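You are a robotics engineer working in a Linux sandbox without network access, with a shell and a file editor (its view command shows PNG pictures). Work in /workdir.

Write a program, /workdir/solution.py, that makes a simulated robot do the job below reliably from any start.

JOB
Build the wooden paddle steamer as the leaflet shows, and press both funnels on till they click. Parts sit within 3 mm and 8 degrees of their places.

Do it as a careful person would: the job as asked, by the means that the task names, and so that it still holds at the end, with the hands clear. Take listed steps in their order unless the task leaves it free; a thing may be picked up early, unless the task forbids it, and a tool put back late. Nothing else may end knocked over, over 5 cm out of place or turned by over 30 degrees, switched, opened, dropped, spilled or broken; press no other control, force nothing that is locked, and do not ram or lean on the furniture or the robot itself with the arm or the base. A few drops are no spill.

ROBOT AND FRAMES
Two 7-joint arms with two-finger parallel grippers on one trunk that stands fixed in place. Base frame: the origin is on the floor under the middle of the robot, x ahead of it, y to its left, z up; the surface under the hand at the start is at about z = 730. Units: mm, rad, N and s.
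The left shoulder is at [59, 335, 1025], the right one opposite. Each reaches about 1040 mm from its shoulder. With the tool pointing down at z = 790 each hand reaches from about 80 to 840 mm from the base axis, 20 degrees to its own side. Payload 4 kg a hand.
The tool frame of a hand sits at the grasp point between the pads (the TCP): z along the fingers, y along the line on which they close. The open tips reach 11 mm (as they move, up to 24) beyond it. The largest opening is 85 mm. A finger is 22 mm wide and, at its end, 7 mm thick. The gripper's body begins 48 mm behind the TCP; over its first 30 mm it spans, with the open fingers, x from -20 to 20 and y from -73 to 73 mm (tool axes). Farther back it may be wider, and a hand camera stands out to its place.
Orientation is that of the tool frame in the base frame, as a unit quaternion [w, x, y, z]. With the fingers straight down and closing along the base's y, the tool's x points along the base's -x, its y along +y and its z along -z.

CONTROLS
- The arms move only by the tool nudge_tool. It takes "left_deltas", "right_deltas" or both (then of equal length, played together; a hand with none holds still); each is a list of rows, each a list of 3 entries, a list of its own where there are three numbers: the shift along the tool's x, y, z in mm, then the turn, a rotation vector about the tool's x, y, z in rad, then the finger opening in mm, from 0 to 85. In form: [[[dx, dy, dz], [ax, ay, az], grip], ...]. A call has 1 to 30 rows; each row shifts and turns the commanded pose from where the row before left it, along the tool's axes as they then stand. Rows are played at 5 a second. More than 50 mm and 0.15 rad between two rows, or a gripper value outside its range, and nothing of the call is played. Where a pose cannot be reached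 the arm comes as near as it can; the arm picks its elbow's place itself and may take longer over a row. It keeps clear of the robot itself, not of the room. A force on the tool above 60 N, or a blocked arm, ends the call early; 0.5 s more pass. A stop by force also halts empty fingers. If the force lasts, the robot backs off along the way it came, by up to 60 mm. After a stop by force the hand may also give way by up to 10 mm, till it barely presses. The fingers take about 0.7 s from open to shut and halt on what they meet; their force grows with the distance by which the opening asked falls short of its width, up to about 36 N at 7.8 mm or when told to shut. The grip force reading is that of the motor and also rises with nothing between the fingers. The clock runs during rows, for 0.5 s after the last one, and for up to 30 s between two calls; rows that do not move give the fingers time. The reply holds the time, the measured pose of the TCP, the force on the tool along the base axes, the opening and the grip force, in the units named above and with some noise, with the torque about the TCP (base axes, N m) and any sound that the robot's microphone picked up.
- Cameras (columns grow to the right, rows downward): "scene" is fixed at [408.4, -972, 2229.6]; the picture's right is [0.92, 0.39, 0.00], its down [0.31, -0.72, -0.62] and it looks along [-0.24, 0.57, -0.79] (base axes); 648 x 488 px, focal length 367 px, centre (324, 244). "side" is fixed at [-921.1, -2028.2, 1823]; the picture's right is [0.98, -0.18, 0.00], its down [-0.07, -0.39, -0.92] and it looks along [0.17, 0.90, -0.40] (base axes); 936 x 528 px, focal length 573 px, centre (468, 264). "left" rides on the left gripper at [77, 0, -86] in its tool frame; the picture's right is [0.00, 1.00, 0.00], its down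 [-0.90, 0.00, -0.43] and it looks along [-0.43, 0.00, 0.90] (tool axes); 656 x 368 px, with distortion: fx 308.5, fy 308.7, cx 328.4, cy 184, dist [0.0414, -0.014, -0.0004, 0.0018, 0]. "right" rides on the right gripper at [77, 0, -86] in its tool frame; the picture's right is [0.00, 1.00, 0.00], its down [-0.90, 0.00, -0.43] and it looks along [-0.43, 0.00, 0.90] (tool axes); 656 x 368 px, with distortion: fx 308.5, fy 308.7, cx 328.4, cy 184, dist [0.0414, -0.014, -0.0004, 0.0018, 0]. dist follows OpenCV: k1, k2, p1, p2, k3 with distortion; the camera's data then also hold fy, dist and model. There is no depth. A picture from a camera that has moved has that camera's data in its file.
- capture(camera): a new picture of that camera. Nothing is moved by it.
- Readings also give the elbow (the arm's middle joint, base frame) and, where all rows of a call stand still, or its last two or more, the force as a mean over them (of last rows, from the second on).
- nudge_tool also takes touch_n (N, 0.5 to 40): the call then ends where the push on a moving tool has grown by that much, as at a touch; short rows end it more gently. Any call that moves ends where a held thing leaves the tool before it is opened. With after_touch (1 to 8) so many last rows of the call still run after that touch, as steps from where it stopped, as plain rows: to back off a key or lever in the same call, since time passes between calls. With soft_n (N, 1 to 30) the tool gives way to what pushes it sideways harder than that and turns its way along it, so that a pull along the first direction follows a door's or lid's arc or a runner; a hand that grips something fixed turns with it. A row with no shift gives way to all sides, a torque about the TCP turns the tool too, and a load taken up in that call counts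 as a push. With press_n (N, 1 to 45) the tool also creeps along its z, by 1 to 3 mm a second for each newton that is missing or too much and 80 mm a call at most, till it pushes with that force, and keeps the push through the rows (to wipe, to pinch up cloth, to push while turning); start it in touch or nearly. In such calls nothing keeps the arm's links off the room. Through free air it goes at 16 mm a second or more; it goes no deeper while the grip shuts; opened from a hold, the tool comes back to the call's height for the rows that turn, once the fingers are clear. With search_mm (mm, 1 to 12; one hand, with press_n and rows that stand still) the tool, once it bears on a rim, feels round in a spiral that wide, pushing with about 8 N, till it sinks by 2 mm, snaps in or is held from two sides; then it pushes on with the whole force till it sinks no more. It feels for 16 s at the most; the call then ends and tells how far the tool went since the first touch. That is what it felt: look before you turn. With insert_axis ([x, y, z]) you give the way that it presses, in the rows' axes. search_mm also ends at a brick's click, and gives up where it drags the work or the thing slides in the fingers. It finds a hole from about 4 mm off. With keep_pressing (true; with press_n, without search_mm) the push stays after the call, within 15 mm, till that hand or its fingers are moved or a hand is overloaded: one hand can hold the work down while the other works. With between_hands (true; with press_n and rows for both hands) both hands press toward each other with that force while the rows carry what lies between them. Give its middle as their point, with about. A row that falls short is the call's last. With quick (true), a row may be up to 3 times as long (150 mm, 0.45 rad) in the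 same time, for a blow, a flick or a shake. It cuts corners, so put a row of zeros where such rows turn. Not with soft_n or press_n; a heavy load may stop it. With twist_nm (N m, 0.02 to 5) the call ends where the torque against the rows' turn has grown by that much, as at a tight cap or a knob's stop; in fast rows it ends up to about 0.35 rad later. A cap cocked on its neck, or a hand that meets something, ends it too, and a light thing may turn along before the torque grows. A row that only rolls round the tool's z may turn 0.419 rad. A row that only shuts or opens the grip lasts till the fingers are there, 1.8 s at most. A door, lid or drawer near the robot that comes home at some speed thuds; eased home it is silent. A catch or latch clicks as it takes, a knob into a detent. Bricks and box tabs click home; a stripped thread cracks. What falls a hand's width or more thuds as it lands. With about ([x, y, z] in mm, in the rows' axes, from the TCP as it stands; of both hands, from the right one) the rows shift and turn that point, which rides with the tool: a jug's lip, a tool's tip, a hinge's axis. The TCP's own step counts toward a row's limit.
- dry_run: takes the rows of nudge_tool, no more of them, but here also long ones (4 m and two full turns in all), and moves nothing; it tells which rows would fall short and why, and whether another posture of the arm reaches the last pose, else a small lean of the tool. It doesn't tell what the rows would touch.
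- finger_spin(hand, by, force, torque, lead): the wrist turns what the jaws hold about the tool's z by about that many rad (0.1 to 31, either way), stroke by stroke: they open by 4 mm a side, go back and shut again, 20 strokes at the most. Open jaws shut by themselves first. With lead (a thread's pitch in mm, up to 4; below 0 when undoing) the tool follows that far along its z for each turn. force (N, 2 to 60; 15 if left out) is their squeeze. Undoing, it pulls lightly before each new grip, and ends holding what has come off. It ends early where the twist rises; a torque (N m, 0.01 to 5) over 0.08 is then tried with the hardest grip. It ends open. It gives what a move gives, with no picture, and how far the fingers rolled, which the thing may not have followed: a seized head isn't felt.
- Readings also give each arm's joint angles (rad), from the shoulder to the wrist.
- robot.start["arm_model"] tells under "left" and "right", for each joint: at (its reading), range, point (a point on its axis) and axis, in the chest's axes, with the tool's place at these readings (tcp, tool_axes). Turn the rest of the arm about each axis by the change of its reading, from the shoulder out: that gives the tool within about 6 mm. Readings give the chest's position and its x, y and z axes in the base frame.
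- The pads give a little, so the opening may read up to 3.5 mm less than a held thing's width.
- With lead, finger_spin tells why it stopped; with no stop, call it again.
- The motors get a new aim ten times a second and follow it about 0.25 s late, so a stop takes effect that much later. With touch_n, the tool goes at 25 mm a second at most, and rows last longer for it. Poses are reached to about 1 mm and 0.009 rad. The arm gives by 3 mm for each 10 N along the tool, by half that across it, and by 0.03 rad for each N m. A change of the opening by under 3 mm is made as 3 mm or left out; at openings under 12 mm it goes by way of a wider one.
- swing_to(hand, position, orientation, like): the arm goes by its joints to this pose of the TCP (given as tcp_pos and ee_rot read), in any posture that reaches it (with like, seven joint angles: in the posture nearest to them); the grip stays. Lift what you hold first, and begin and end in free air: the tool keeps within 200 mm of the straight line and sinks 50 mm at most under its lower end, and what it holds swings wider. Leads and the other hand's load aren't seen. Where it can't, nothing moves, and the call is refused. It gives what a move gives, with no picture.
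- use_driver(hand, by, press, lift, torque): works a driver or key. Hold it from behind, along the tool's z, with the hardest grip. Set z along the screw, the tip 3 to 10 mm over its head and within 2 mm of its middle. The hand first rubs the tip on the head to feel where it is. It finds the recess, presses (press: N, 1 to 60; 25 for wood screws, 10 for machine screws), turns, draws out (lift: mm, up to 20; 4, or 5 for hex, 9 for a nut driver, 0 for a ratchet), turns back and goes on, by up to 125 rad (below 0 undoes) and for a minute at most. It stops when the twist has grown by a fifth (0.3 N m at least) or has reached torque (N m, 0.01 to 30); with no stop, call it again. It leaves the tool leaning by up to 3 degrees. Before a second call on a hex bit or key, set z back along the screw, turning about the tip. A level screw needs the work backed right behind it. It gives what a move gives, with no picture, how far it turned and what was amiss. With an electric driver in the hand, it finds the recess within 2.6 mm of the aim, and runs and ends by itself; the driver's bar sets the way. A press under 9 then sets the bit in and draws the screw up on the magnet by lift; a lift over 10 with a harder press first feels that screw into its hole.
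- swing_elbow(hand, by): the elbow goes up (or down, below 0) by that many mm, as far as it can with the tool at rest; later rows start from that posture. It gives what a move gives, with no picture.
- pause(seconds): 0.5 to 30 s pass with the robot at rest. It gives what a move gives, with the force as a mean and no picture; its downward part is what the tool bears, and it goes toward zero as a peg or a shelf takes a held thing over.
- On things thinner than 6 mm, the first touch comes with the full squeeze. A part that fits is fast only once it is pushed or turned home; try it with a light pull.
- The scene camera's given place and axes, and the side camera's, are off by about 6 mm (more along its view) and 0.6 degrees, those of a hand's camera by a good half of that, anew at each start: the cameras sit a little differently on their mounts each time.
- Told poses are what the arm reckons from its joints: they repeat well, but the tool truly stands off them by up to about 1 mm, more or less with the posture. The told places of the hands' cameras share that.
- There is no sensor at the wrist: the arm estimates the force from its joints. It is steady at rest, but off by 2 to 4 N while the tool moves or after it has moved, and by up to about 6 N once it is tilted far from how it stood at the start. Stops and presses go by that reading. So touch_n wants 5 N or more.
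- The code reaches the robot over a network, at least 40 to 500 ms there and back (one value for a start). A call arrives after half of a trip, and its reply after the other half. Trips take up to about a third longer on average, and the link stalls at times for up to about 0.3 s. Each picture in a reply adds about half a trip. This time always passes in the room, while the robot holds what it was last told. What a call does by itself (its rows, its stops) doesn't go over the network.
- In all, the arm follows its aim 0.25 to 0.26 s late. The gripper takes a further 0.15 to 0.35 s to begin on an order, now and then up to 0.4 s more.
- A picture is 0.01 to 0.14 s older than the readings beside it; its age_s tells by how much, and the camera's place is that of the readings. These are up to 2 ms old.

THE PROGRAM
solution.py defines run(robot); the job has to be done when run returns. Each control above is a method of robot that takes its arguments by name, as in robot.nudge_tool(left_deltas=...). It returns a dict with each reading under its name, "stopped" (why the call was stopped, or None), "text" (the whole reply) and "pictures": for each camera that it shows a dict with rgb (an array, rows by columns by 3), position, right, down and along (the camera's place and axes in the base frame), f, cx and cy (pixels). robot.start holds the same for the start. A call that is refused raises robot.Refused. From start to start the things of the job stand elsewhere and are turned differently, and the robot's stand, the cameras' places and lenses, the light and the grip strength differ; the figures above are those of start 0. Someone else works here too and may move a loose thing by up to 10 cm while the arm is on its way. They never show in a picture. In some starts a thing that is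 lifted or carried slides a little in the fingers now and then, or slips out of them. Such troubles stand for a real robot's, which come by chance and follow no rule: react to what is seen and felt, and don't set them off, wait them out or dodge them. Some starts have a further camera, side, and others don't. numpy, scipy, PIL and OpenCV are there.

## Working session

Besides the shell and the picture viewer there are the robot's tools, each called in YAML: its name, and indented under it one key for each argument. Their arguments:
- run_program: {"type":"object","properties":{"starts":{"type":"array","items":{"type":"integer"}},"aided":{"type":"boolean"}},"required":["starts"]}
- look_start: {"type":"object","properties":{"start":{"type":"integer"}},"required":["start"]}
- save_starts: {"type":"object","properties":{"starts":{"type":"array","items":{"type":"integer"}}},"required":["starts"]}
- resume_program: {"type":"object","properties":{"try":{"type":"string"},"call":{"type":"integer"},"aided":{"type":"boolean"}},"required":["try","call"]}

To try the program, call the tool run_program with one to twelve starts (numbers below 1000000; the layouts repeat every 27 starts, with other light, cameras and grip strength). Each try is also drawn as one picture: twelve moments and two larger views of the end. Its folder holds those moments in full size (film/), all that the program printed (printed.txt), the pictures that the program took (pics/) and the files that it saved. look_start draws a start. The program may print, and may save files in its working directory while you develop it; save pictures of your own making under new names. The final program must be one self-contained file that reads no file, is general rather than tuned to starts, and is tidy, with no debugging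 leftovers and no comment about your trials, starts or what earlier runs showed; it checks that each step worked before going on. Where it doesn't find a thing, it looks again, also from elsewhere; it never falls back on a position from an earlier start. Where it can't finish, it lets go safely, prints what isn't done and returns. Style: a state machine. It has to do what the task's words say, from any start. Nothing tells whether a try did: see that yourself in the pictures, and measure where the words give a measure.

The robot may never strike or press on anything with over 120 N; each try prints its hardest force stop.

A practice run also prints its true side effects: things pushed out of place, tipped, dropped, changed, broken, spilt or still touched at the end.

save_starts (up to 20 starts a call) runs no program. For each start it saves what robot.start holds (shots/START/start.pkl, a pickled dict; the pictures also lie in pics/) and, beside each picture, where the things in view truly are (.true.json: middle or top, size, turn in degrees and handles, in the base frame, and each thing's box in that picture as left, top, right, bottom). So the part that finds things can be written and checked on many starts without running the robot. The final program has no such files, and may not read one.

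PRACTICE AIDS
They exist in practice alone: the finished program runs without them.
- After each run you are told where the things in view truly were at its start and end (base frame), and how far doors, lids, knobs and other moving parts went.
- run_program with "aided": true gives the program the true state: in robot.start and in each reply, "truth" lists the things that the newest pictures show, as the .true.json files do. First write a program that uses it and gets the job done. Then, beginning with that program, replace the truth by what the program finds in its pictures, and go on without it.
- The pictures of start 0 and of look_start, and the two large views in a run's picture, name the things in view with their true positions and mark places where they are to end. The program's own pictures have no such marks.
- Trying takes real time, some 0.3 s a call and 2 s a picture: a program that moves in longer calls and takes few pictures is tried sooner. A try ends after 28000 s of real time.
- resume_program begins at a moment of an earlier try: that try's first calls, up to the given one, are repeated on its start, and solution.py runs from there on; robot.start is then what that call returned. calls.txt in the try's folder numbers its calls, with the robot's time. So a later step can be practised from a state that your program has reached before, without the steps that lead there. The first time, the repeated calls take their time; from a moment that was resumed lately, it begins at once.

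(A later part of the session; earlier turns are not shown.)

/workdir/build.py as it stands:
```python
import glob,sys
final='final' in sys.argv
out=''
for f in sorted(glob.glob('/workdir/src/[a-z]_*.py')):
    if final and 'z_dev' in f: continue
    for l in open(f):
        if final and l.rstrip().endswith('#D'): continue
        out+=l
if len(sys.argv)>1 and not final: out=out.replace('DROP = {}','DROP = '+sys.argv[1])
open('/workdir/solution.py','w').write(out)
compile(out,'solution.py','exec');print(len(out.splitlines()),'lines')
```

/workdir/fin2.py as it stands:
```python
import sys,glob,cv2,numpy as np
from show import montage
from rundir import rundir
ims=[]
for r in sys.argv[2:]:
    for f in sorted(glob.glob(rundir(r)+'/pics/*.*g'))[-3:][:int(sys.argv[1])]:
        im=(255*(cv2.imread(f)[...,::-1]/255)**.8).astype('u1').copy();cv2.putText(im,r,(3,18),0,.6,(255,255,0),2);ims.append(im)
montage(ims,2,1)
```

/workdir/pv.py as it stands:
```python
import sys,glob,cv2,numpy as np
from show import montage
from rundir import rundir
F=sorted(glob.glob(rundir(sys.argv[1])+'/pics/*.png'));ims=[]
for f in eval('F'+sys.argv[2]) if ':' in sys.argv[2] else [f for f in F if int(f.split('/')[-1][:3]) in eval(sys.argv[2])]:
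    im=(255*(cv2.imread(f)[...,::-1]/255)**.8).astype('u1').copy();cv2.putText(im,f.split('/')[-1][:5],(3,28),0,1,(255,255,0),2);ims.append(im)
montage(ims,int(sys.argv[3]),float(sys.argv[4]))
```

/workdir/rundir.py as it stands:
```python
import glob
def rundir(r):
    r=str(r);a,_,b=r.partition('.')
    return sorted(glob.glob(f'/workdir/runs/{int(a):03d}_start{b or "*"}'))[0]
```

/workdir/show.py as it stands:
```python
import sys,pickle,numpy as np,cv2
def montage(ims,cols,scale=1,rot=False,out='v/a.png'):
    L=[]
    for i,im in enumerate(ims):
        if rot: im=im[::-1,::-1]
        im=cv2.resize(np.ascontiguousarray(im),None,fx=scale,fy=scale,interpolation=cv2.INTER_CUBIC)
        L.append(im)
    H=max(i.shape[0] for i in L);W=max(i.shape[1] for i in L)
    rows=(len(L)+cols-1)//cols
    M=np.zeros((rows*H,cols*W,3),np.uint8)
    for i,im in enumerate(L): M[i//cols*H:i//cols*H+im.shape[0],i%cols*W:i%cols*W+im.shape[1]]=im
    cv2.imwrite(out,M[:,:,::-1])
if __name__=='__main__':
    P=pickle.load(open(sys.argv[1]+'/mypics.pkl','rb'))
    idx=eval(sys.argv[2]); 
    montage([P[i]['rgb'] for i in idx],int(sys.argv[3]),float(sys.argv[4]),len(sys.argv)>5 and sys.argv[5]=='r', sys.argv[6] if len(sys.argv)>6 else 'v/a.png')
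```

run_program:
  starts: [60,62,63,64,65,66,67,68,69,70,71,72]

```text
start 60: the program ran to its end; ended at 633 s after 359 calls; force stops 0; side effects: none; picture: runs/039_start60/film.png
truly, at the start (base frame, mm): steamer hull middle [613.0, 94.0, 796.0], turned -80.0 degrees; saloon block middle [781.0, 4.0, 754.0], turned -77.0 degrees; sun deck middle [740.0, 236.0, 744.0], turned -82.0 degrees; wheelhouse middle [811.0, -140.0, 755.0], turned -68.0 degrees; paddle box middle [525.0, 363.0, 758.0], turned -72.0 degrees; paddle box middle [618.0, -194.0, 758.0], turned -90.0 degrees; lifeboat middle [585.0, 369.0, 748.0], turned -86.0 degrees; capstan middle [674.0, -169.0, 749.0], turned -80.0 degrees; mast middle [645.0, 428.0, 806.0], turned -80.0 degrees; flagstaff middle [646.0, 372.0, 785.0], turned 10.0 degrees; steamer funnel middle [724.0, 383.0, 770.0], turned -80.0 degrees; steamer funnel middle [738.0, -153.0, 770.0], turned -80.0 degrees; mast holder middle [650.0, 401.0, 750.0], turned -80.0 degrees; steamer project board middle [667.0, 104.0, 734.0], turned -80.0 degrees
truly, at the end (base frame, mm): steamer hull middle [613.0, 94.0, 796.0], turned -80.0 degrees; sun deck middle [614.0, 91.0, 826.0], turned -80.0 degrees; wheelhouse middle [622.0, 43.0, 847.0], turned -80.0 degrees; paddle box middle [556.0, 84.0, 810.0], turned -80.0 degrees; paddle box middle [670.0, 105.0, 810.0], turned 100.0 degrees; lifeboat middle [592.0, 218.0, 800.0], turned 100.0 degrees; mast middle [634.0, -24.0, 836.0], turned -82.0 degrees; flagstaff middle [580.0, 280.0, 815.0], turned -79.0 degrees; steamer funnel middle [603.0, 152.0, 862.0], turned -78.0 degrees; steamer funnel middle [610.0, 110.0, 862.0], turned -79.0 degrees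; mast holder middle [650.0, 401.0, 750.0], turned -80.0 degrees
carry: the part slipped out of the fingers
carry: the part slipped out of the fingers
The steamer is built.

start 62: the program ran to its end; ended at 736 s after 365 calls; force stops 0; side effects: none; picture: runs/039_start62/film.png
truly, at the start (base frame, mm): steamer hull middle [597.0, -31.0, 796.0], turned -92.0 degrees; saloon block middle [744.0, -153.0, 754.0], turned -89.0 degrees; sun deck middle [750.0, 81.0, 744.0], turned -94.0 degrees; wheelhouse middle [744.0, -301.0, 755.0], turned -80.0 degrees; paddle box middle [565.0, 250.0, 758.0], turned -84.0 degrees; paddle box middle [544.0, -315.0, 758.0], turned -102.0 degrees; lifeboat middle [625.0, 243.0, 748.0], turned -98.0 degrees; capstan middle [604.0, -302.0, 749.0], turned -92.0 degrees; mast middle [696.0, 289.0, 806.0], turned -92.0 degrees; flagstaff middle [686.0, 233.0, 785.0], turned -2.0 degrees; steamer funnel middle [764.0, 229.0, 770.0], turned -92.0 degrees; steamer funnel middle [669.0, -298.0, 770.0], turned -92.0 degrees; mast holder middle [695.0, 261.0, 750.0], turned -92.0 degrees; steamer project board middle [652.0, -33.0, 734.0], turned -92.0 degrees
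truly, at the end (base frame, mm): steamer hull middle [598.0, -31.0, 796.0], turned -92.0 degrees; saloon block middle [598.0, -34.0, 806.0], turned -92.0 degrees; sun deck middle [598.0, -34.0, 826.0], turned -92.0 degrees; wheelhouse middle [597.0, -83.0, 847.0], turned -91.0 degrees; paddle box middle [540.0, -29.0, 810.0], turned -92.0 degrees; paddle box middle [656.0, -33.0, 810.0], turned -91.0 degrees; lifeboat middle [602.0, 94.0, 800.0], turned 88.0 degrees; capstan middle [593.0, -190.0, 801.0], turned -91.0 degrees; mast middle [594.0, -150.0, 836.0], turned -91.0 degrees; flagstaff middle [603.0, 158.0, 815.0], turned -91.0 degrees; steamer funnel middle [600.0, 27.0, 862.0], turned -94.0 degrees; steamer funnel middle [598.0, -15.0, 862.0], turned -90.0 degrees
back_off: the saloon block does not go onto its pins
The steamer is built.

start 63: the program ran to its end; ended at 477 s after 304 calls; force stops 0; side effects: none; picture: runs/039_start63/film.png
truly, at the start (base frame, mm): steamer hull middle [614.0, 51.0, 796.0], turned -86.0 degrees; saloon block middle [773.0, -56.0, 754.0], turned -83.0 degrees; sun deck middle [755.0, 179.0, 744.0], turned -88.0 degrees; wheelhouse middle [788.0, -202.0, 755.0], turned -74.0 degrees; paddle box middle [554.0, 327.0, 758.0], turned -78.0 degrees; paddle box middle [590.0, -237.0, 758.0], turned -96.0 degrees; lifeboat middle [614.0, 327.0, 748.0], turned -92.0 degrees; capstan middle [649.0, -217.0, 749.0], turned -86.0 degrees; mast middle [680.0, 380.0, 806.0], turned -86.0 degrees; flagstaff middle [676.0, 323.0, 785.0], turned 4.0 degrees; steamer funnel middle [754.0, 327.0, 770.0], turned -86.0 degrees; steamer funnel middle [713.0, -207.0, 770.0], turned -86.0 degrees; mast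 holder middle [682.0, 352.0, 750.0], turned -86.0 degrees; steamer project board middle [669.0, 55.0, 734.0], turned -86.0 degrees
truly, at the end (base frame, mm): steamer hull middle [615.0, 51.0, 796.0], turned -86.0 degrees; saloon block middle [615.0, 48.0, 806.0], turned -86.0 degrees; sun deck middle [615.0, 48.0, 826.0], turned -86.0 degrees; wheelhouse middle [619.0, -1.0, 847.0], turned -86.0 degrees; paddle box middle [673.0, 55.0, 810.0], turned -86.0 degrees; paddle box middle [557.0, 46.0, 810.0], turned -86.0 degrees; lifeboat middle [606.0, 175.0, 800.0], turned 94.0 degrees; capstan middle [627.0, -109.0, 801.0], turned -86.0 degrees; mast middle [623.0, -69.0, 836.0], turned -88.0 degrees; flagstaff middle [601.0, 239.0, 815.0], turned -84.0 degrees; steamer funnel middle [611.0, 109.0, 862.0], turned -85.0 degrees; steamer funnel middle [614.0, 67.0, 862.0], turned -91.0 degrees; mast holder middle [682.0, 352.0, 750.0], turned -86.0 degrees
The steamer is built.

start 64: the program ran to its end; ended at 660 s after 372 calls; force stops 0; side effects: none; picture: runs/039_start64/film.png
truly, at the start (base frame, mm): steamer hull middle [623.0, 84.0, 796.0], turned -81.0 degrees; saloon block middle [791.0, -8.0, 754.0], turned -78.0 degrees; sun deck middle [752.0, 223.0, 744.0], turned -83.0 degrees; wheelhouse middle [819.0, -153.0, 755.0], turned -69.0 degrees; paddle box middle [539.0, 353.0, 758.0], turned -73.0 degrees; paddle box middle [625.0, -205.0, 758.0], turned -91.0 degrees; lifeboat middle [599.0, 358.0, 748.0], turned -87.0 degrees; capstan middle [682.0, -180.0, 749.0], turned -81.0 degrees; mast middle [660.0, 417.0, 806.0], turned -81.0 degrees; flagstaff middle [661.0, 360.0, 785.0], turned 9.0 degrees; steamer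 funnel middle [738.0, 371.0, 770.0], turned -81.0 degrees; steamer funnel middle [745.0, -165.0, 770.0], turned -81.0 degrees; steamer project board middle [678.0, 93.0, 734.0], turned -81.0 degrees; mast holder middle [664.0, 389.0, 750.0], turned -81.0 degrees
truly, at the end (base frame, mm): steamer hull middle [624.0, 83.0, 796.0], turned -81.0 degrees; saloon block middle [625.0, 81.0, 806.0], turned -81.0 degrees; sun deck middle [625.0, 80.0, 826.0], turned -81.0 degrees; wheelhouse middle [633.0, 32.0, 847.0], turned -81.0 degrees; paddle box middle [682.0, 93.0, 810.0], turned -81.0 degrees; paddle box middle [567.0, 74.0, 810.0], turned -80.0 degrees; lifeboat middle [604.0, 207.0, 800.0], turned 99.0 degrees; mast middle [644.0, -35.0, 836.0], turned -79.0 degrees; flagstaff middle [594.0, 270.0, 815.0], turned -80.0 degrees; steamer funnel middle [615.0, 141.0, 862.0], turned -82.0 degrees; steamer funnel middle [622.0, 99.0, 862.0], turned -82.0 degrees; mast holder middle [664.0, 389.0, 750.0], turned -81.0 degrees
back_off: the sun deck does not go onto its pins
The steamer is built.

start 65: the program ran to its end; ended at 468 s after 306 calls; force stops 0; side effects: none; picture: runs/039_start65/film.png
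truly, at the start (base frame, mm): steamer hull middle [618.0, 108.0, 796.0], turned -82.0 degrees; saloon block middle [784.0, 12.0, 754.0], turned -79.0 degrees; sun deck middle [750.0, 245.0, 744.0], turned -84.0 degrees; wheelhouse middle [809.0, -133.0, 755.0], turned -70.0 degrees; paddle box middle [539.0, 379.0, 758.0], turned -74.0 degrees; paddle box middle [614.0, -181.0, 758.0], turned -92.0 degrees; lifeboat middle [599.0, 383.0, 748.0], turned -88.0 degrees; capstan middle [671.0, -157.0, 749.0], turned -82.0 degrees; mast middle [662.0, 440.0, 806.0], turned -82.0 degrees; flagstaff middle [661.0, 384.0, 785.0], turned 8.0 degrees; steamer funnel middle [739.0, 393.0, 770.0], turned -82.0 degrees; steamer funnel middle [735.0, -143.0, 770.0], turned -82.0 degrees; mast holder middle [666.0, 413.0, 750.0], turned -82.0 degrees; steamer project board middle [673.0, 116.0, 734.0], turned -82.0 degrees
truly, at the end (base frame, mm): steamer hull middle [619.0, 108.0, 796.0], turned -82.0 degrees; saloon block middle [619.0, 105.0, 806.0], turned -82.0 degrees; sun deck middle [619.0, 105.0, 826.0], turned -82.0 degrees; wheelhouse middle [626.0, 57.0, 847.0], turned -82.0 degrees; paddle box middle [676.0, 116.0, 810.0], turned -82.0 degrees; paddle box middle [561.0, 99.0, 810.0], turned -82.0 degrees; lifeboat middle [601.0, 232.0, 800.0], turned -82.0 degrees; capstan middle [642.0, -51.0, 801.0], turned -82.0 degrees; mast middle [636.0, -11.0, 836.0], turned -82.0 degrees; flagstaff middle [592.0, 294.0, 815.0], turned -81.0 degrees; steamer funnel middle [611.0, 165.0, 862.0], turned -81.0 degrees; steamer funnel middle [617.0, 124.0, 862.0], turned -81.0 degrees; mast holder middle [666.0, 413.0, 750.0], turned -82.0 degrees
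carry: the part slipped out of the fingers
The steamer is built.

start 66: the program ran to its end; ended at 453 s after 292 calls; force stops 0; side effects: none; picture: runs/039_start66/film.png
truly, at the start (base frame, mm): steamer hull middle [600.0, -19.0, 796.0], turned -91.0 degrees; saloon block middle [748.0, -139.0, 754.0], turned -88.0 degrees; sun deck middle [751.0, 96.0, 744.0], turned -93.0 degrees; wheelhouse middle [751.0, -286.0, 755.0], turned -79.0 degrees; paddle box middle [564.0, 261.0, 758.0], turned -83.0 degrees; paddle box middle [550.0, -303.0, 758.0], turned -101.0 degrees; lifeboat middle [624.0, 256.0, 748.0], turned -97.0 degrees; capstan middle [611.0, -289.0, 749.0], turned -91.0 degrees; mast middle [695.0, 302.0, 806.0], turned -91.0 degrees; flagstaff middle [685.0, 247.0, 785.0], turned -1.0 degrees; steamer funnel middle [764.0, 243.0, 770.0], turned -91.0 degrees; steamer funnel middle [676.0, -285.0, 770.0], turned -91.0 degrees; steamer project board middle [655.0, -20.0, 734.0], turned -91.0 degrees; mast holder middle [694.0, 274.0, 750.0], turned -91.0 degrees
truly, at the end (base frame, mm): steamer hull middle [600.0, -19.0, 796.0], turned -91.0 degrees; saloon block middle [600.0, -22.0, 806.0], turned -91.0 degrees; sun deck middle [600.0, -22.0, 826.0], turned -91.0 degrees; wheelhouse middle [599.0, -71.0, 847.0], turned -91.0 degrees; paddle box middle [542.0, -18.0, 810.0], turned -91.0 degrees; paddle box middle [658.0, -20.0, 810.0], turned -91.0 degrees; lifeboat middle [602.0, 106.0, 800.0], turned 89.0 degrees; capstan middle [597.0, -179.0, 802.0], turned -89.0 degrees; mast middle [598.0, -139.0, 837.0], turned -90.0 degrees; flagstaff middle [603.0, 170.0, 815.0], turned -90.0 degrees; steamer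 funnel middle [601.0, 39.0, 862.0], turned -91.0 degrees; steamer funnel middle [600.0, -3.0, 862.0], turned -92.0 degrees
The steamer is built.

start 67: the program ran to its end; ended at 560 s after 287 calls; force stops 0; side effects: none; picture: runs/039_start67/film.png
truly, at the start (base frame, mm): steamer hull middle [600.0, 86.0, 796.0], turned -83.0 degrees; saloon block middle [764.0, -12.0, 754.0], turned -80.0 degrees; sun deck middle [734.0, 221.0, 744.0], turned -85.0 degrees; wheelhouse middle [787.0, -158.0, 755.0], turned -71.0 degrees; paddle box middle [525.0, 358.0, 758.0], turned -75.0 degrees; paddle box middle [592.0, -203.0, 758.0], turned -93.0 degrees; lifeboat middle [585.0, 361.0, 748.0], turned -89.0 degrees; capstan middle [649.0, -180.0, 749.0], turned -83.0 degrees; mast middle [649.0, 417.0, 806.0], turned -83.0 degrees; flagstaff middle [647.0, 361.0, 785.0], turned 7.0 degrees; steamer funnel middle [725.0, 369.0, 770.0], turned -83.0 degrees; steamer funnel middle [713.0, -167.0, 770.0], turned -83.0 degrees; mast holder middle [652.0, 390.0, 750.0], turned -83.0 degrees; steamer project board middle [655.0, 93.0, 734.0], turned -83.0 degrees
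truly, at the end (base frame, mm): steamer hull middle [601.0, 86.0, 796.0], turned -83.0 degrees; saloon block middle [602.0, 83.0, 806.0], turned -83.0 degrees; sun deck middle [601.0, 83.0, 826.0], turned -83.0 degrees; wheelhouse middle [607.0, 34.0, 847.0], turned -83.0 degrees; paddle box middle [658.0, 93.0, 810.0], turned -82.0 degrees; paddle box middle [544.0, 78.0, 810.0], turned -82.0 degrees; lifeboat middle [585.0, 210.0, 800.0], turned 97.0 degrees; capstan middle [621.0, -73.0, 801.0], turned -83.0 degrees; mast middle [616.0, -33.0, 836.0], turned -81.0 degrees; flagstaff middle [577.0, 273.0, 815.0], turned -82.0 degrees; steamer funnel middle [594.0, 143.0, 862.0], turned -82.0 degrees; steamer funnel middle [599.0, 102.0, 862.0], turned -84.0 degrees; mast holder middle [652.0, 390.0, 750.0], turned -83.0 degrees
The steamer is built.

start 68: the program ran to its end; ended at 524 s after 308 calls; force stops 0; side effects: none; picture: runs/039_start68/film.png
truly, at the start (base frame, mm): steamer hull middle [596.0, -96.0, 796.0], turned -98.0 degrees; saloon block middle [729.0, -233.0, 754.0], turned -95.0 degrees; sun deck middle [761.0, 0.0, 744.0], turned -100.0 degrees; wheelhouse middle [715.0, -380.0, 755.0], turned -86.0 degrees; paddle box middle [594.0, 187.0, 758.0], turned -90.0 degrees; paddle box middle [514.0, -373.0, 758.0], turned -108.0 degrees; lifeboat middle [653.0, 174.0, 748.0], turned -104.0 degrees; capstan middle [575.0, -366.0, 749.0], turned -98.0 degrees; mast middle [729.0, 212.0, 806.0], turned -98.0 degrees; flagstaff middle [713.0, 157.0, 785.0], turned -8.0 degrees; steamer funnel middle [790.0, 145.0, 770.0], turned -98.0 degrees; steamer funnel middle [640.0, -370.0, 770.0], turned -98.0 degrees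; steamer project board middle [651.0, -104.0, 734.0], turned -98.0 degrees; mast holder middle [725.0, 184.0, 750.0], turned -98.0 degrees
truly, at the end (base frame, mm): steamer hull middle [597.0, -96.0, 796.0], turned -98.0 degrees; saloon block middle [597.0, -99.0, 806.0], turned -98.0 degrees; sun deck middle [597.0, -99.0, 826.0], turned -98.0 degrees; wheelhouse middle [590.0, -147.0, 847.0], turned -97.0 degrees; paddle box middle [540.0, -88.0, 810.0], turned -98.0 degrees; paddle box middle [655.0, -103.0, 810.0], turned -98.0 degrees; lifeboat middle [614.0, 28.0, 800.0], turned 82.0 degrees; capstan middle [576.0, -254.0, 801.0], turned -99.0 degrees; mast middle [581.0, -215.0, 836.0], turned -97.0 degrees; flagstaff middle [622.0, 91.0, 815.0], turned -96.0 degrees; steamer funnel middle [599.0, -80.0, 862.0], turned -83.0 degrees; steamer funnel middle [605.0, -38.0, 862.0], turned -95.0 degrees
The steamer is built.

start 69: the program ran to its end; ended at 442 s after 281 calls; force stops 0; side effects: none; picture: runs/039_start69/film.png
truly, at the start (base frame, mm): steamer hull middle [599.0, 47.0, 796.0], turned -85.0 degrees; saloon block middle [758.0, -59.0, 754.0], turned -82.0 degrees; sun deck middle [739.0, 175.0, 744.0], turned -87.0 degrees; wheelhouse middle [775.0, -205.0, 755.0], turned -73.0 degrees; paddle box middle [537.0, 323.0, 758.0], turned -77.0 degrees; paddle box middle [577.0, -241.0, 758.0], turned -95.0 degrees; lifeboat middle [597.0, 322.0, 748.0], turned -91.0 degrees; capstan middle [636.0, -221.0, 749.0], turned -85.0 degrees; mast middle [663.0, 376.0, 806.0], turned -85.0 degrees; flagstaff middle [659.0, 319.0, 785.0], turned 5.0 degrees; steamer funnel middle [738.0, 324.0, 770.0], turned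 -85.0 degrees; steamer funnel middle [700.0, -211.0, 770.0], turned -85.0 degrees; mast holder middle [666.0, 348.0, 750.0], turned -85.0 degrees; steamer project board middle [654.0, 51.0, 734.0], turned -85.0 degrees
truly, at the end (base frame, mm): steamer hull middle [600.0, 47.0, 796.0], turned -85.0 degrees; saloon block middle [600.0, 43.0, 806.0], turned -85.0 degrees; sun deck middle [600.0, 43.0, 826.0], turned -86.0 degrees; wheelhouse middle [604.0, -5.0, 847.0], turned -85.0 degrees; paddle box middle [657.0, 51.0, 810.0], turned -85.0 degrees; paddle box middle [542.0, 42.0, 810.0], turned -85.0 degrees; lifeboat middle [590.0, 171.0, 800.0], turned 95.0 degrees; mast middle [609.0, -73.0, 836.0], turned -84.0 degrees; flagstaff middle [584.0, 235.0, 815.0], turned -83.0 degrees; steamer funnel middle [595.0, 104.0, 862.0], turned -87.0 degrees; steamer funnel middle [598.0, 63.0, 862.0], turned -83.0 degrees; mast holder middle [666.0, 348.0, 750.0], turned -85.0 degrees
The steamer is built.

start 70: the program ran to its end; ended at 476 s after 305 calls; force stops 0; side effects: none; picture: runs/039_start70/film.png
truly, at the start (base frame, mm): steamer hull middle [615.0, 73.0, 796.0], turned -82.0 degrees; saloon block middle [779.0, -24.0, 754.0], turned -79.0 degrees; sun deck middle [748.0, 209.0, 744.0], turned -84.0 degrees; wheelhouse middle [804.0, -169.0, 755.0], turned -70.0 degrees; paddle box middle [538.0, 345.0, 758.0], turned -74.0 degrees; paddle box middle [608.0, -216.0, 758.0], turned -92.0 degrees; lifeboat middle [598.0, 348.0, 748.0], turned -88.0 degrees; capstan middle [666.0, -193.0, 749.0], turned -82.0 degrees; mast middle [661.0, 405.0, 806.0], turned -82.0 degrees; flagstaff middle [660.0, 348.0, 785.0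], turned 8.0 degrees; steamer funnel middle [738.0, 357.0, 770.0], turned -82.0 degrees; steamer funnel middle [729.0, -179.0, 770.0], turned -82.0 degrees; steamer project board middle [669.0, 80.0, 734.0], turned -82.0 degrees; mast holder middle [665.0, 377.0, 750.0], turned -82.0 degrees
truly, at the end (base frame, mm): steamer hull middle [615.0, 73.0, 796.0], turned -82.0 degrees; saloon block middle [616.0, 70.0, 806.0], turned -82.0 degrees; sun deck middle [616.0, 70.0, 826.0], turned -82.0 degrees; wheelhouse middle [622.0, 21.0, 847.0], turned -82.0 degrees; paddle box middle [673.0, 80.0, 810.0], turned -82.0 degrees; paddle box middle [558.0, 65.0, 810.0], turned -82.0 degrees; lifeboat middle [599.0, 197.0, 800.0], turned 98.0 degrees; mast middle [631.0, -46.0, 836.0], turned -84.0 degrees; flagstaff middle [590.0, 259.0, 815.0], turned -77.0 degrees; steamer funnel middle [608.0, 130.0, 862.0], turned -84.0 degrees; steamer funnel middle [613.0, 89.0, 862.0], turned -85.0 degrees; mast holder middle [665.0, 377.0, 750.0], turned -83.0 degrees
release: the flagstaff does not yet stand as the leaflet shows
The steamer is built.

start 71: the program ran to its end; ended at 577 s after 311 calls; force stops 0; side effects: none; picture: runs/039_start71/film.png
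truly, at the start (base frame, mm): steamer hull middle [616.0, 78.0, 796.0], turned -84.0 degrees; saloon block middle [778.0, -24.0, 754.0], turned -81.0 degrees; sun deck middle [754.0, 210.0, 744.0], turned -86.0 degrees; wheelhouse middle [797.0, -170.0, 755.0], turned -72.0 degrees; paddle box middle [548.0, 353.0, 758.0], turned -76.0 degrees; paddle box middle [601.0, -210.0, 758.0], turned -94.0 degrees; lifeboat middle [608.0, 354.0, 748.0], turned -90.0 degrees; capstan middle [659.0, -189.0, 749.0], turned -84.0 degrees; mast middle [673.0, 409.0, 806.0], turned -84.0 degrees; flagstaff middle [670.0, 352.0, 785.0], turned 6.0 degrees; steamer funnel middle [749.0, 358.0, 770.0], turned -84.0 degrees; steamer funnel middle [723.0, -177.0, 770.0], turned -84.0 degrees; mast holder middle [676.0, 381.0, 750.0], turned -84.0 degrees; steamer project board middle [671.0, 84.0, 734.0], turned -84.0 degrees
truly, at the end (base frame, mm): steamer hull middle [618.0, 78.0, 796.0], turned -84.0 degrees; saloon block middle [618.0, 75.0, 806.0], turned -84.0 degrees; sun deck middle [618.0, 75.0, 826.0], turned -84.0 degrees; wheelhouse middle [623.0, 26.0, 847.0], turned -84.0 degrees; paddle box middle [676.0, 84.0, 810.0], turned -84.0 degrees; paddle box middle [560.0, 72.0, 810.0], turned -84.0 degrees; lifeboat middle [605.0, 203.0, 800.0], turned 96.0 degrees; capstan middle [634.0, -81.0, 801.0], turned -85.0 degrees; mast middle [630.0, -41.0, 836.0], turned -84.0 degrees; flagstaff middle [599.0, 266.0, 815.0], turned -84.0 degrees; steamer funnel middle [612.0, 136.0, 862.0], turned -83.0 degrees; steamer funnel middle [616.0, 94.0, 862.0], turned -83.0 degrees; mast holder middle [676.0, 381.0, 750.0], turned -84.0 degrees
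The steamer is built.

start 72: the program ran to its end; ended at 455 s after 299 calls; force stops 0; side effects: none; picture: runs/039_start72/film.png
truly, at the start (base frame, mm): steamer hull middle [626.0, 91.0, 796.0], turned -82.0 degrees; saloon block middle [791.0, -6.0, 754.0], turned -79.0 degrees; sun deck middle [759.0, 227.0, 744.0], turned -84.0 degrees; wheelhouse middle [816.0, -150.0, 755.0], turned -70.0 degrees; paddle box middle [548.0, 363.0, 758.0], turned -74.0 degrees; paddle box middle [621.0, -198.0, 758.0], turned -92.0 degrees; lifeboat middle [608.0, 366.0, 748.0], turned -88.0 degrees; capstan middle [678.0, -175.0, 749.0], turned -82.0 degrees; mast middle [671.0, 423.0, 806.0], turned -82.0 degrees; flagstaff middle [670.0, 366.0, 785.0], turned 8.0 degrees; steamer funnel middle [749.0, 375.0, 770.0], turned -82.0 degrees; steamer funnel middle [742.0, -161.0, 770.0], turned -82.0 degrees; steamer project board middle [681.0, 98.0, 734.0], turned -82.0 degrees; mast holder middle [675.0, 395.0, 750.0], turned -82.0 degrees
truly, at the end (base frame, mm): steamer hull middle [627.0, 91.0, 796.0], turned -82.0 degrees; saloon block middle [627.0, 87.0, 806.0], turned -82.0 degrees; sun deck middle [627.0, 88.0, 826.0], turned -82.0 degrees; wheelhouse middle [634.0, 39.0, 847.0], turned -82.0 degrees; paddle box middle [684.0, 98.0, 810.0], turned -82.0 degrees; paddle box middle [569.0, 83.0, 810.0], turned -82.0 degrees; lifeboat middle [610.0, 214.0, 800.0], turned 98.0 degrees; capstan middle [649.0, -68.0, 802.0], turned -79.0 degrees; mast middle [643.0, -28.0, 837.0], turned -82.0 degrees; flagstaff middle [601.0, 278.0, 815.0], turned -81.0 degrees; steamer funnel middle [619.0, 148.0, 862.0], turned -80.0 degrees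; steamer funnel middle [625.0, 107.0, 862.0], turned -82.0 degrees; mast holder middle [675.0, 395.0, 750.0], turned -82.0 degrees
The steamer is built.
```

```bash
cd /workdir && python fin2.py 1 39.60 39.64 39.69 39.70; cp v/a.png v/b.png; ls runs/039_start62/pics | grep png | sed -n '12,34p' | tr '\n' ' '; echo; ls runs/039_start64/pics | grep png | sed -n '12,40p' | tr '\n' ' '; python pv.py 39.62 '[12:24]' 4 0.7
```

```text
039_left.png 049_right.png 053_right.png 057_right.png 062_right.png 064_right.png 066_right.png 068_right.png 077_right.png 080_right.png 082_right.png 089_right.png 091_right.png 094_right.png 100_right.png 102_right.png 104_right.png 111_right.png 114_right.png 124_right.png 127_right.png 131_right.png 137_right.png 
040_left.png 046_left.png 050_left.png 055_left.png 057_left.png 061_left.png 065_left.png 071_left.png 075_left.png 079_left.png 082_left.png 088_left.png 090_left.png 092_left.png 099_left.png 101_left.png 103_left.png 110_left.png 112_left.png 114_left.png 116_left.png 123_left.png 126_left.png 136_left.png 139_left.png 143_left.png 149_left.png 152_left.png 156_left.png 
```

View /workdir/v/b.png

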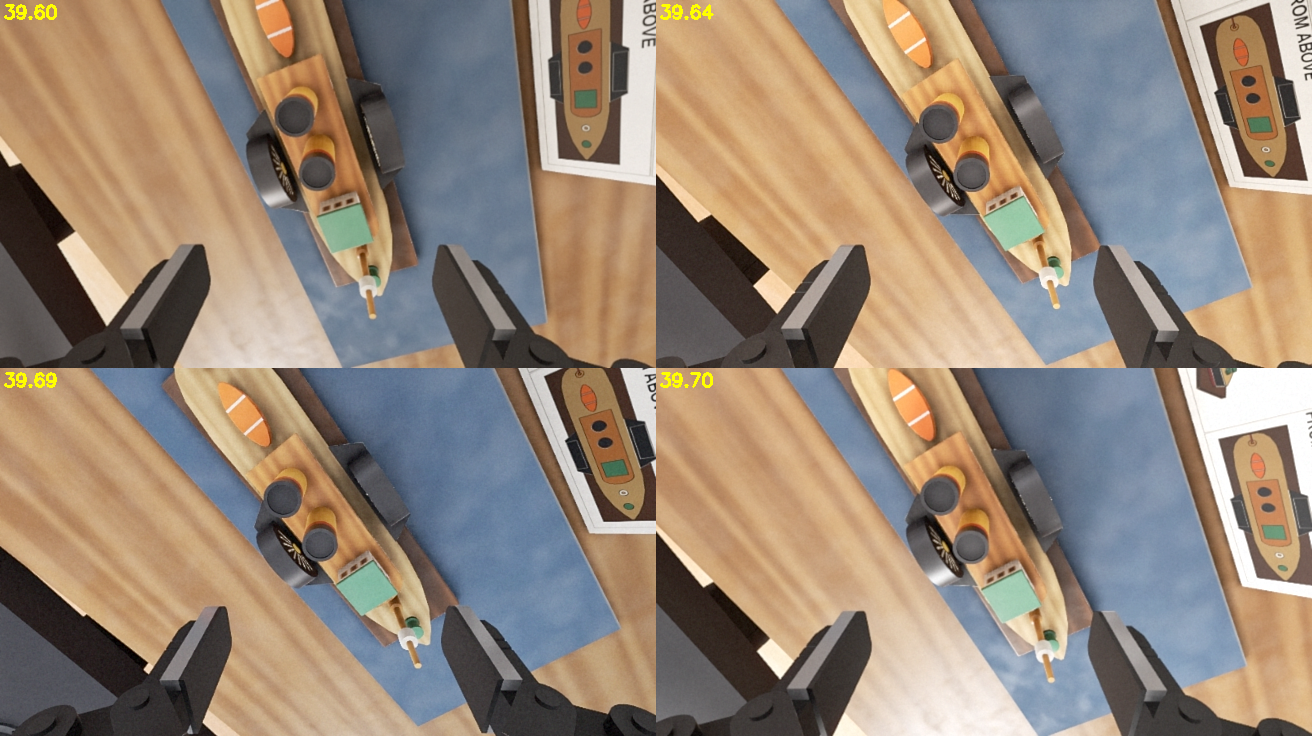

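View /workdir/v/a.png

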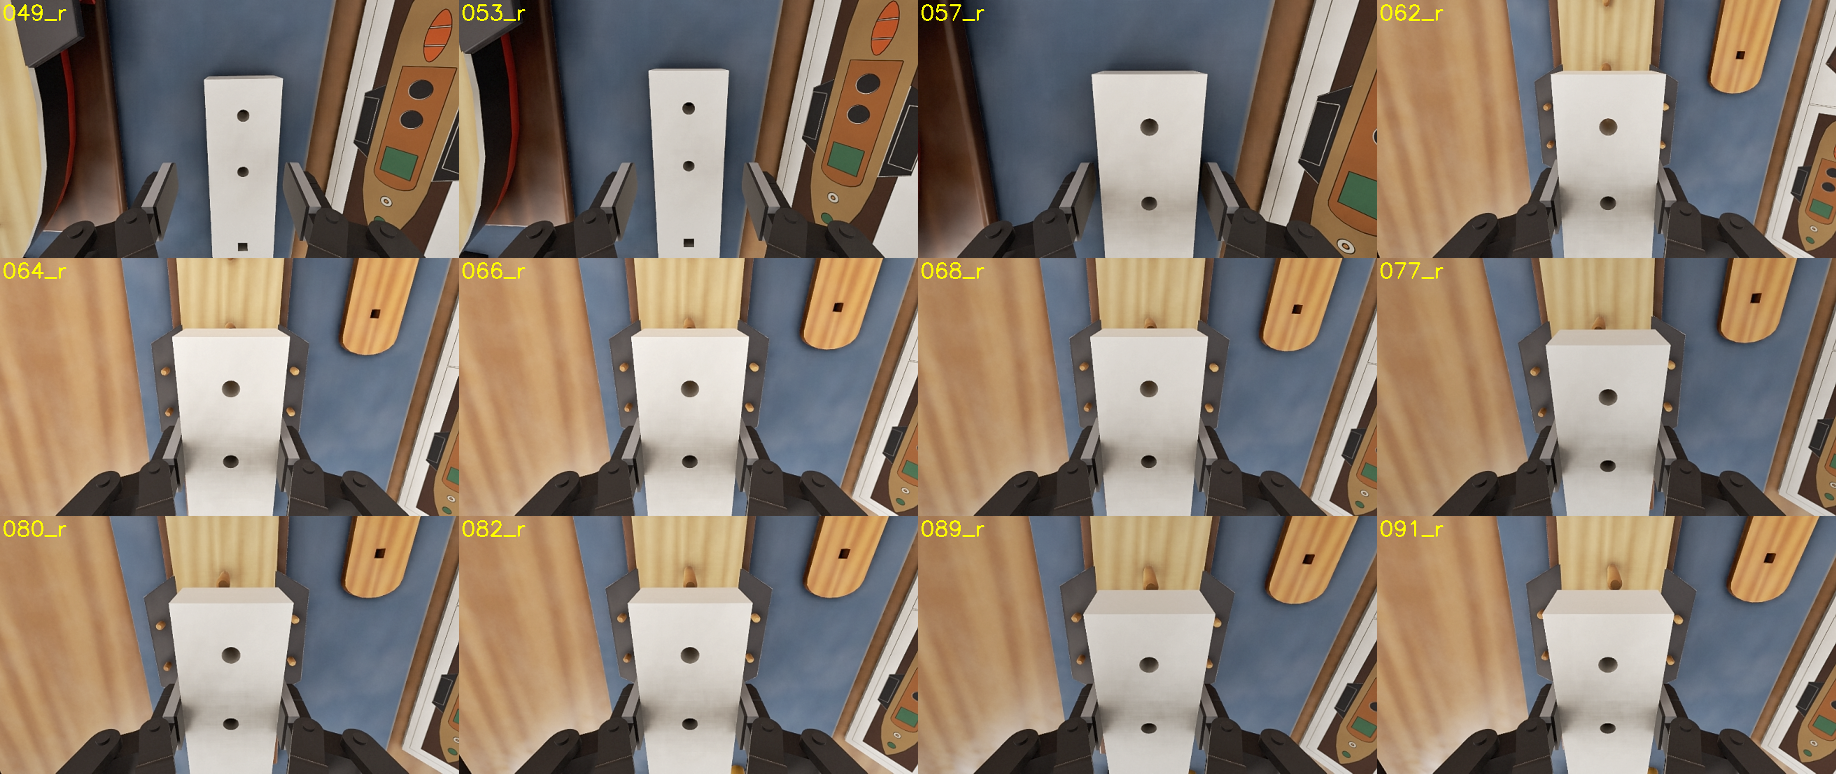

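```bash
cd /workdir && python pv.py 39.64 '[75,79,82,88,90,92,99,103,110,116,123,126]' 4 0.7; sed -n 72,128p runs/039_start64/calls.txt | awk '{printf "%s:%s:%s ", $1,$2,substr($4,1,3)}'
```

```text
72:163.1:cap 73:164.5:nud 74:164.6:cap 75:166.0:nud 76:166.1:cap 77:168.9:nud 78:173.1:nud 79:189.9:nud 80:194.1:nud 81:194.2:cap 82:195.6:nud 83:195.7:cap 84:197.1:nud 85:197.2:cap 86:199.8:nud 87:204.2:nud 88:221.0:nud 89:225.2:nud 90:225.3:cap 91:226.7:nud 92:226.8:cap 93:228.3:nud 94:228.4:cap 95:229.4:nud 96:229.5:cap 97:232.3:nud 98:236.5:nud 99:253.2:nud 100:257.4:nud 101:257.5:cap 102:259.4:nud 103:261.7:nud 104:261.8:cap 105:263.2:nud 106:265.3:nud 107:266.4:nud 108:267.6:nud 109:268.8:nud 110:268.9:dry 111:269.7:nud 112:275.5:nud 113:275.6:cap 114:275.8:dry 115:279.5:nud 116:279.6:cap 117:279.8:dry 118:283.9:nud 119:283.9:cap 120:299.5:dry 121:299.6:dry 122:300.4:nud 123:302.2:nud 124:302.3:cap 125:303.3:nud 126:306.9:nud 127:307.0:cap 128:309.1:nud 
```

View /workdir/v/a.png

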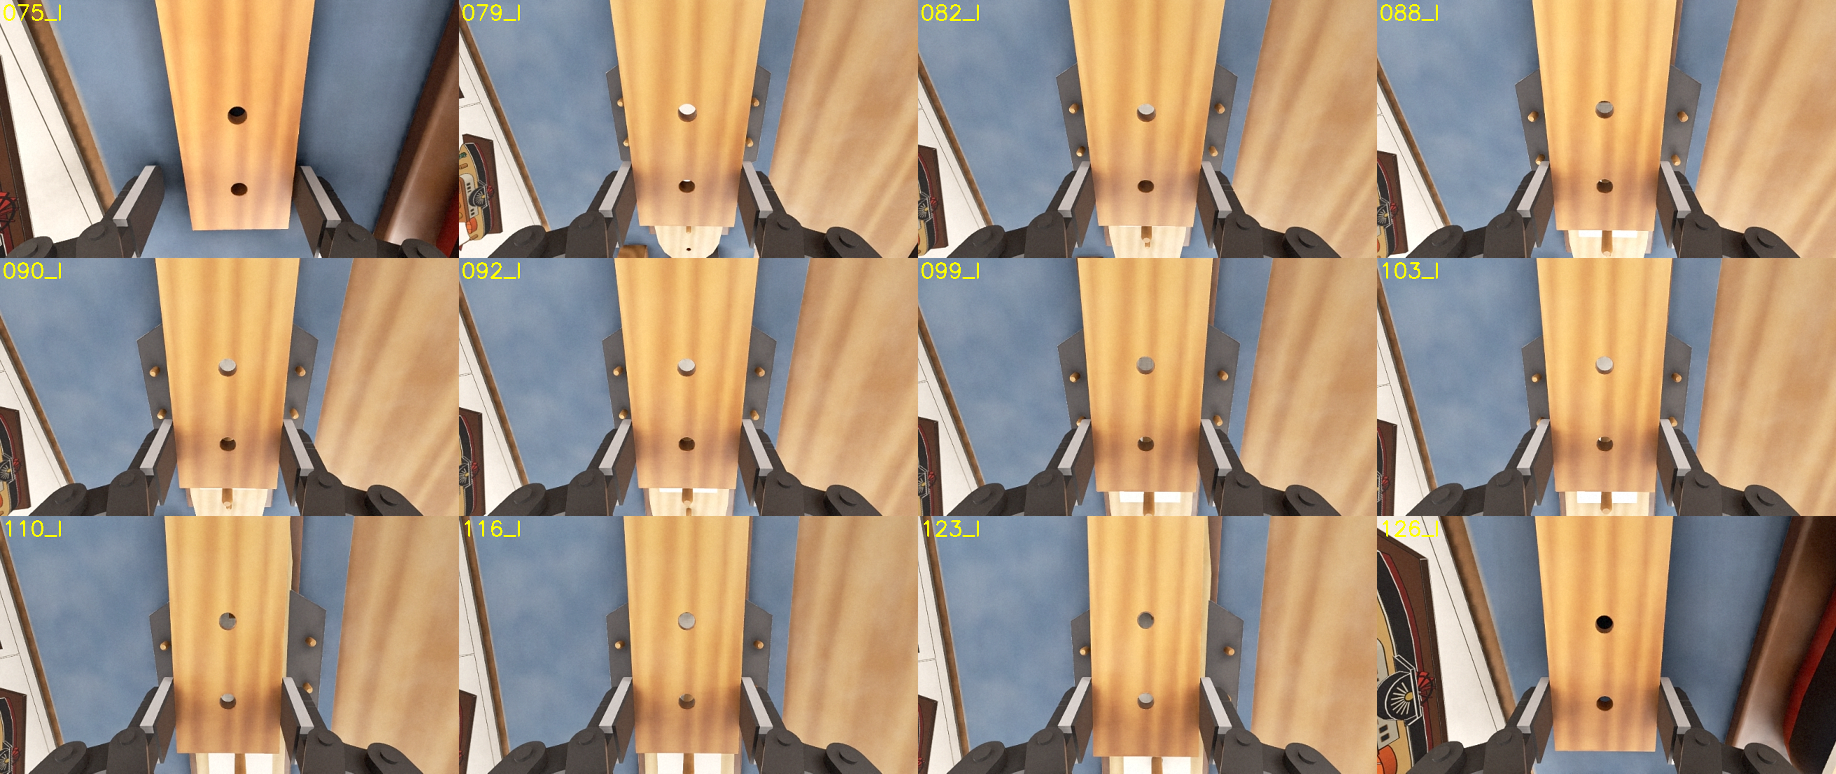

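```bash
cd /workdir && python build.py
```

```text
2243 lines
```

run_program:
  starts: [62,64]
  aided: true

```text
start 62: the program ran to its end; ended at 543 s after 308 calls; force stops 0; side effects: none; picture: runs/040_start62/film.png
truly, at the start (base frame, mm): steamer hull middle [597.0, -31.0, 796.0], turned -92.0 degrees; saloon block middle [744.0, -153.0, 754.0], turned -89.0 degrees; sun deck middle [750.0, 81.0, 744.0], turned -94.0 degrees; wheelhouse middle [744.0, -301.0, 755.0], turned -80.0 degrees; paddle box middle [565.0, 250.0, 758.0], turned -84.0 degrees; paddle box middle [544.0, -315.0, 758.0], turned -102.0 degrees; lifeboat middle [625.0, 243.0, 748.0], turned -98.0 degrees; capstan middle [604.0, -302.0, 749.0], turned -92.0 degrees; mast middle [696.0, 289.0, 806.0], turned -92.0 degrees; flagstaff middle [686.0, 233.0, 785.0], turned -2.0 degrees; steamer funnel middle [764.0, 229.0, 770.0], turned -92.0 degrees; steamer funnel middle [669.0, -298.0, 770.0], turned -92.0 degrees; mast holder middle [695.0, 261.0, 750.0], turned -92.0 degrees; steamer project board middle [652.0, -33.0, 734.0], turned -92.0 degrees
truly, at the end (base frame, mm): steamer hull middle [597.0, -31.0, 796.0], turned -92.0 degrees; saloon block middle [598.0, -34.0, 806.0], turned -92.0 degrees; sun deck middle [598.0, -35.0, 826.0], turned -92.0 degrees; wheelhouse middle [596.0, -83.0, 847.0], turned -91.0 degrees; paddle box middle [540.0, -29.0, 810.0], turned -92.0 degrees; paddle box middle [655.0, -33.0, 810.0], turned -92.0 degrees; lifeboat middle [601.0, 94.0, 800.0], turned 89.0 degrees; capstan middle [593.0, -191.0, 801.0], turned -91.0 degrees; mast middle [594.0, -151.0, 836.0], turned -94.0 degrees; flagstaff middle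 [602.0, 157.0, 815.0], turned -87.0 degrees; steamer funnel middle [599.0, 27.0, 862.0], turned -94.0 degrees; steamer funnel middle [598.0, -15.0, 862.0], turned -91.0 degrees
release: the flagstaff does not yet stand as the leaflet shows
The steamer is built.
[308 543s] END cpu 81

start 64: the program ran to its end; ended at 508 s after 317 calls; force stops 0; side effects: none; picture: runs/040_start64/film.png
truly, at the start (base frame, mm): steamer hull middle [623.0, 84.0, 796.0], turned -81.0 degrees; saloon block middle [791.0, -8.0, 754.0], turned -78.0 degrees; sun deck middle [752.0, 223.0, 744.0], turned -83.0 degrees; wheelhouse middle [819.0, -153.0, 755.0], turned -69.0 degrees; paddle box middle [539.0, 353.0, 758.0], turned -73.0 degrees; paddle box middle [625.0, -205.0, 758.0], turned -91.0 degrees; lifeboat middle [599.0, 358.0, 748.0], turned -87.0 degrees; capstan middle [682.0, -180.0, 749.0], turned -81.0 degrees; mast middle [660.0, 417.0, 806.0], turned -81.0 degrees; flagstaff middle [661.0, 360.0, 785.0], turned 9.0 degrees; steamer funnel middle [738.0, 371.0, 770.0], turned -81.0 degrees; steamer funnel middle [745.0, -165.0, 770.0], turned -81.0 degrees; steamer project board middle [678.0, 93.0, 734.0], turned -81.0 degrees; mast holder middle [664.0, 389.0, 750.0], turned -81.0 degrees
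truly, at the end (base frame, mm): steamer hull middle [624.0, 84.0, 796.0], turned -81.0 degrees; saloon block middle [624.0, 81.0, 806.0], turned -81.0 degrees; sun deck middle [624.0, 81.0, 826.0], turned -81.0 degrees; wheelhouse middle [632.0, 32.0, 847.0], turned -81.0 degrees; paddle box middle [681.0, 93.0, 810.0], turned -80.0 degrees; paddle box middle [567.0, 74.0, 810.0], turned -81.0 degrees; lifeboat middle [603.0, 207.0, 800.0], turned 99.0 degrees; mast middle [643.0, -35.0, 836.0], turned -83.0 degrees; flagstaff middle [593.0, 270.0, 815.0], turned -79.0 degrees; steamer funnel middle [614.0, 141.0, 862.0], turned -80.0 degrees; steamer funnel middle [621.0, 99.0, 862.0], turned -81.0 degrees; mast holder middle [664.0, 390.0, 750.0], turned -81.0 degrees
approach: the paddle box is not where it was
The steamer is built.
[317 508s] END cpu 97
```

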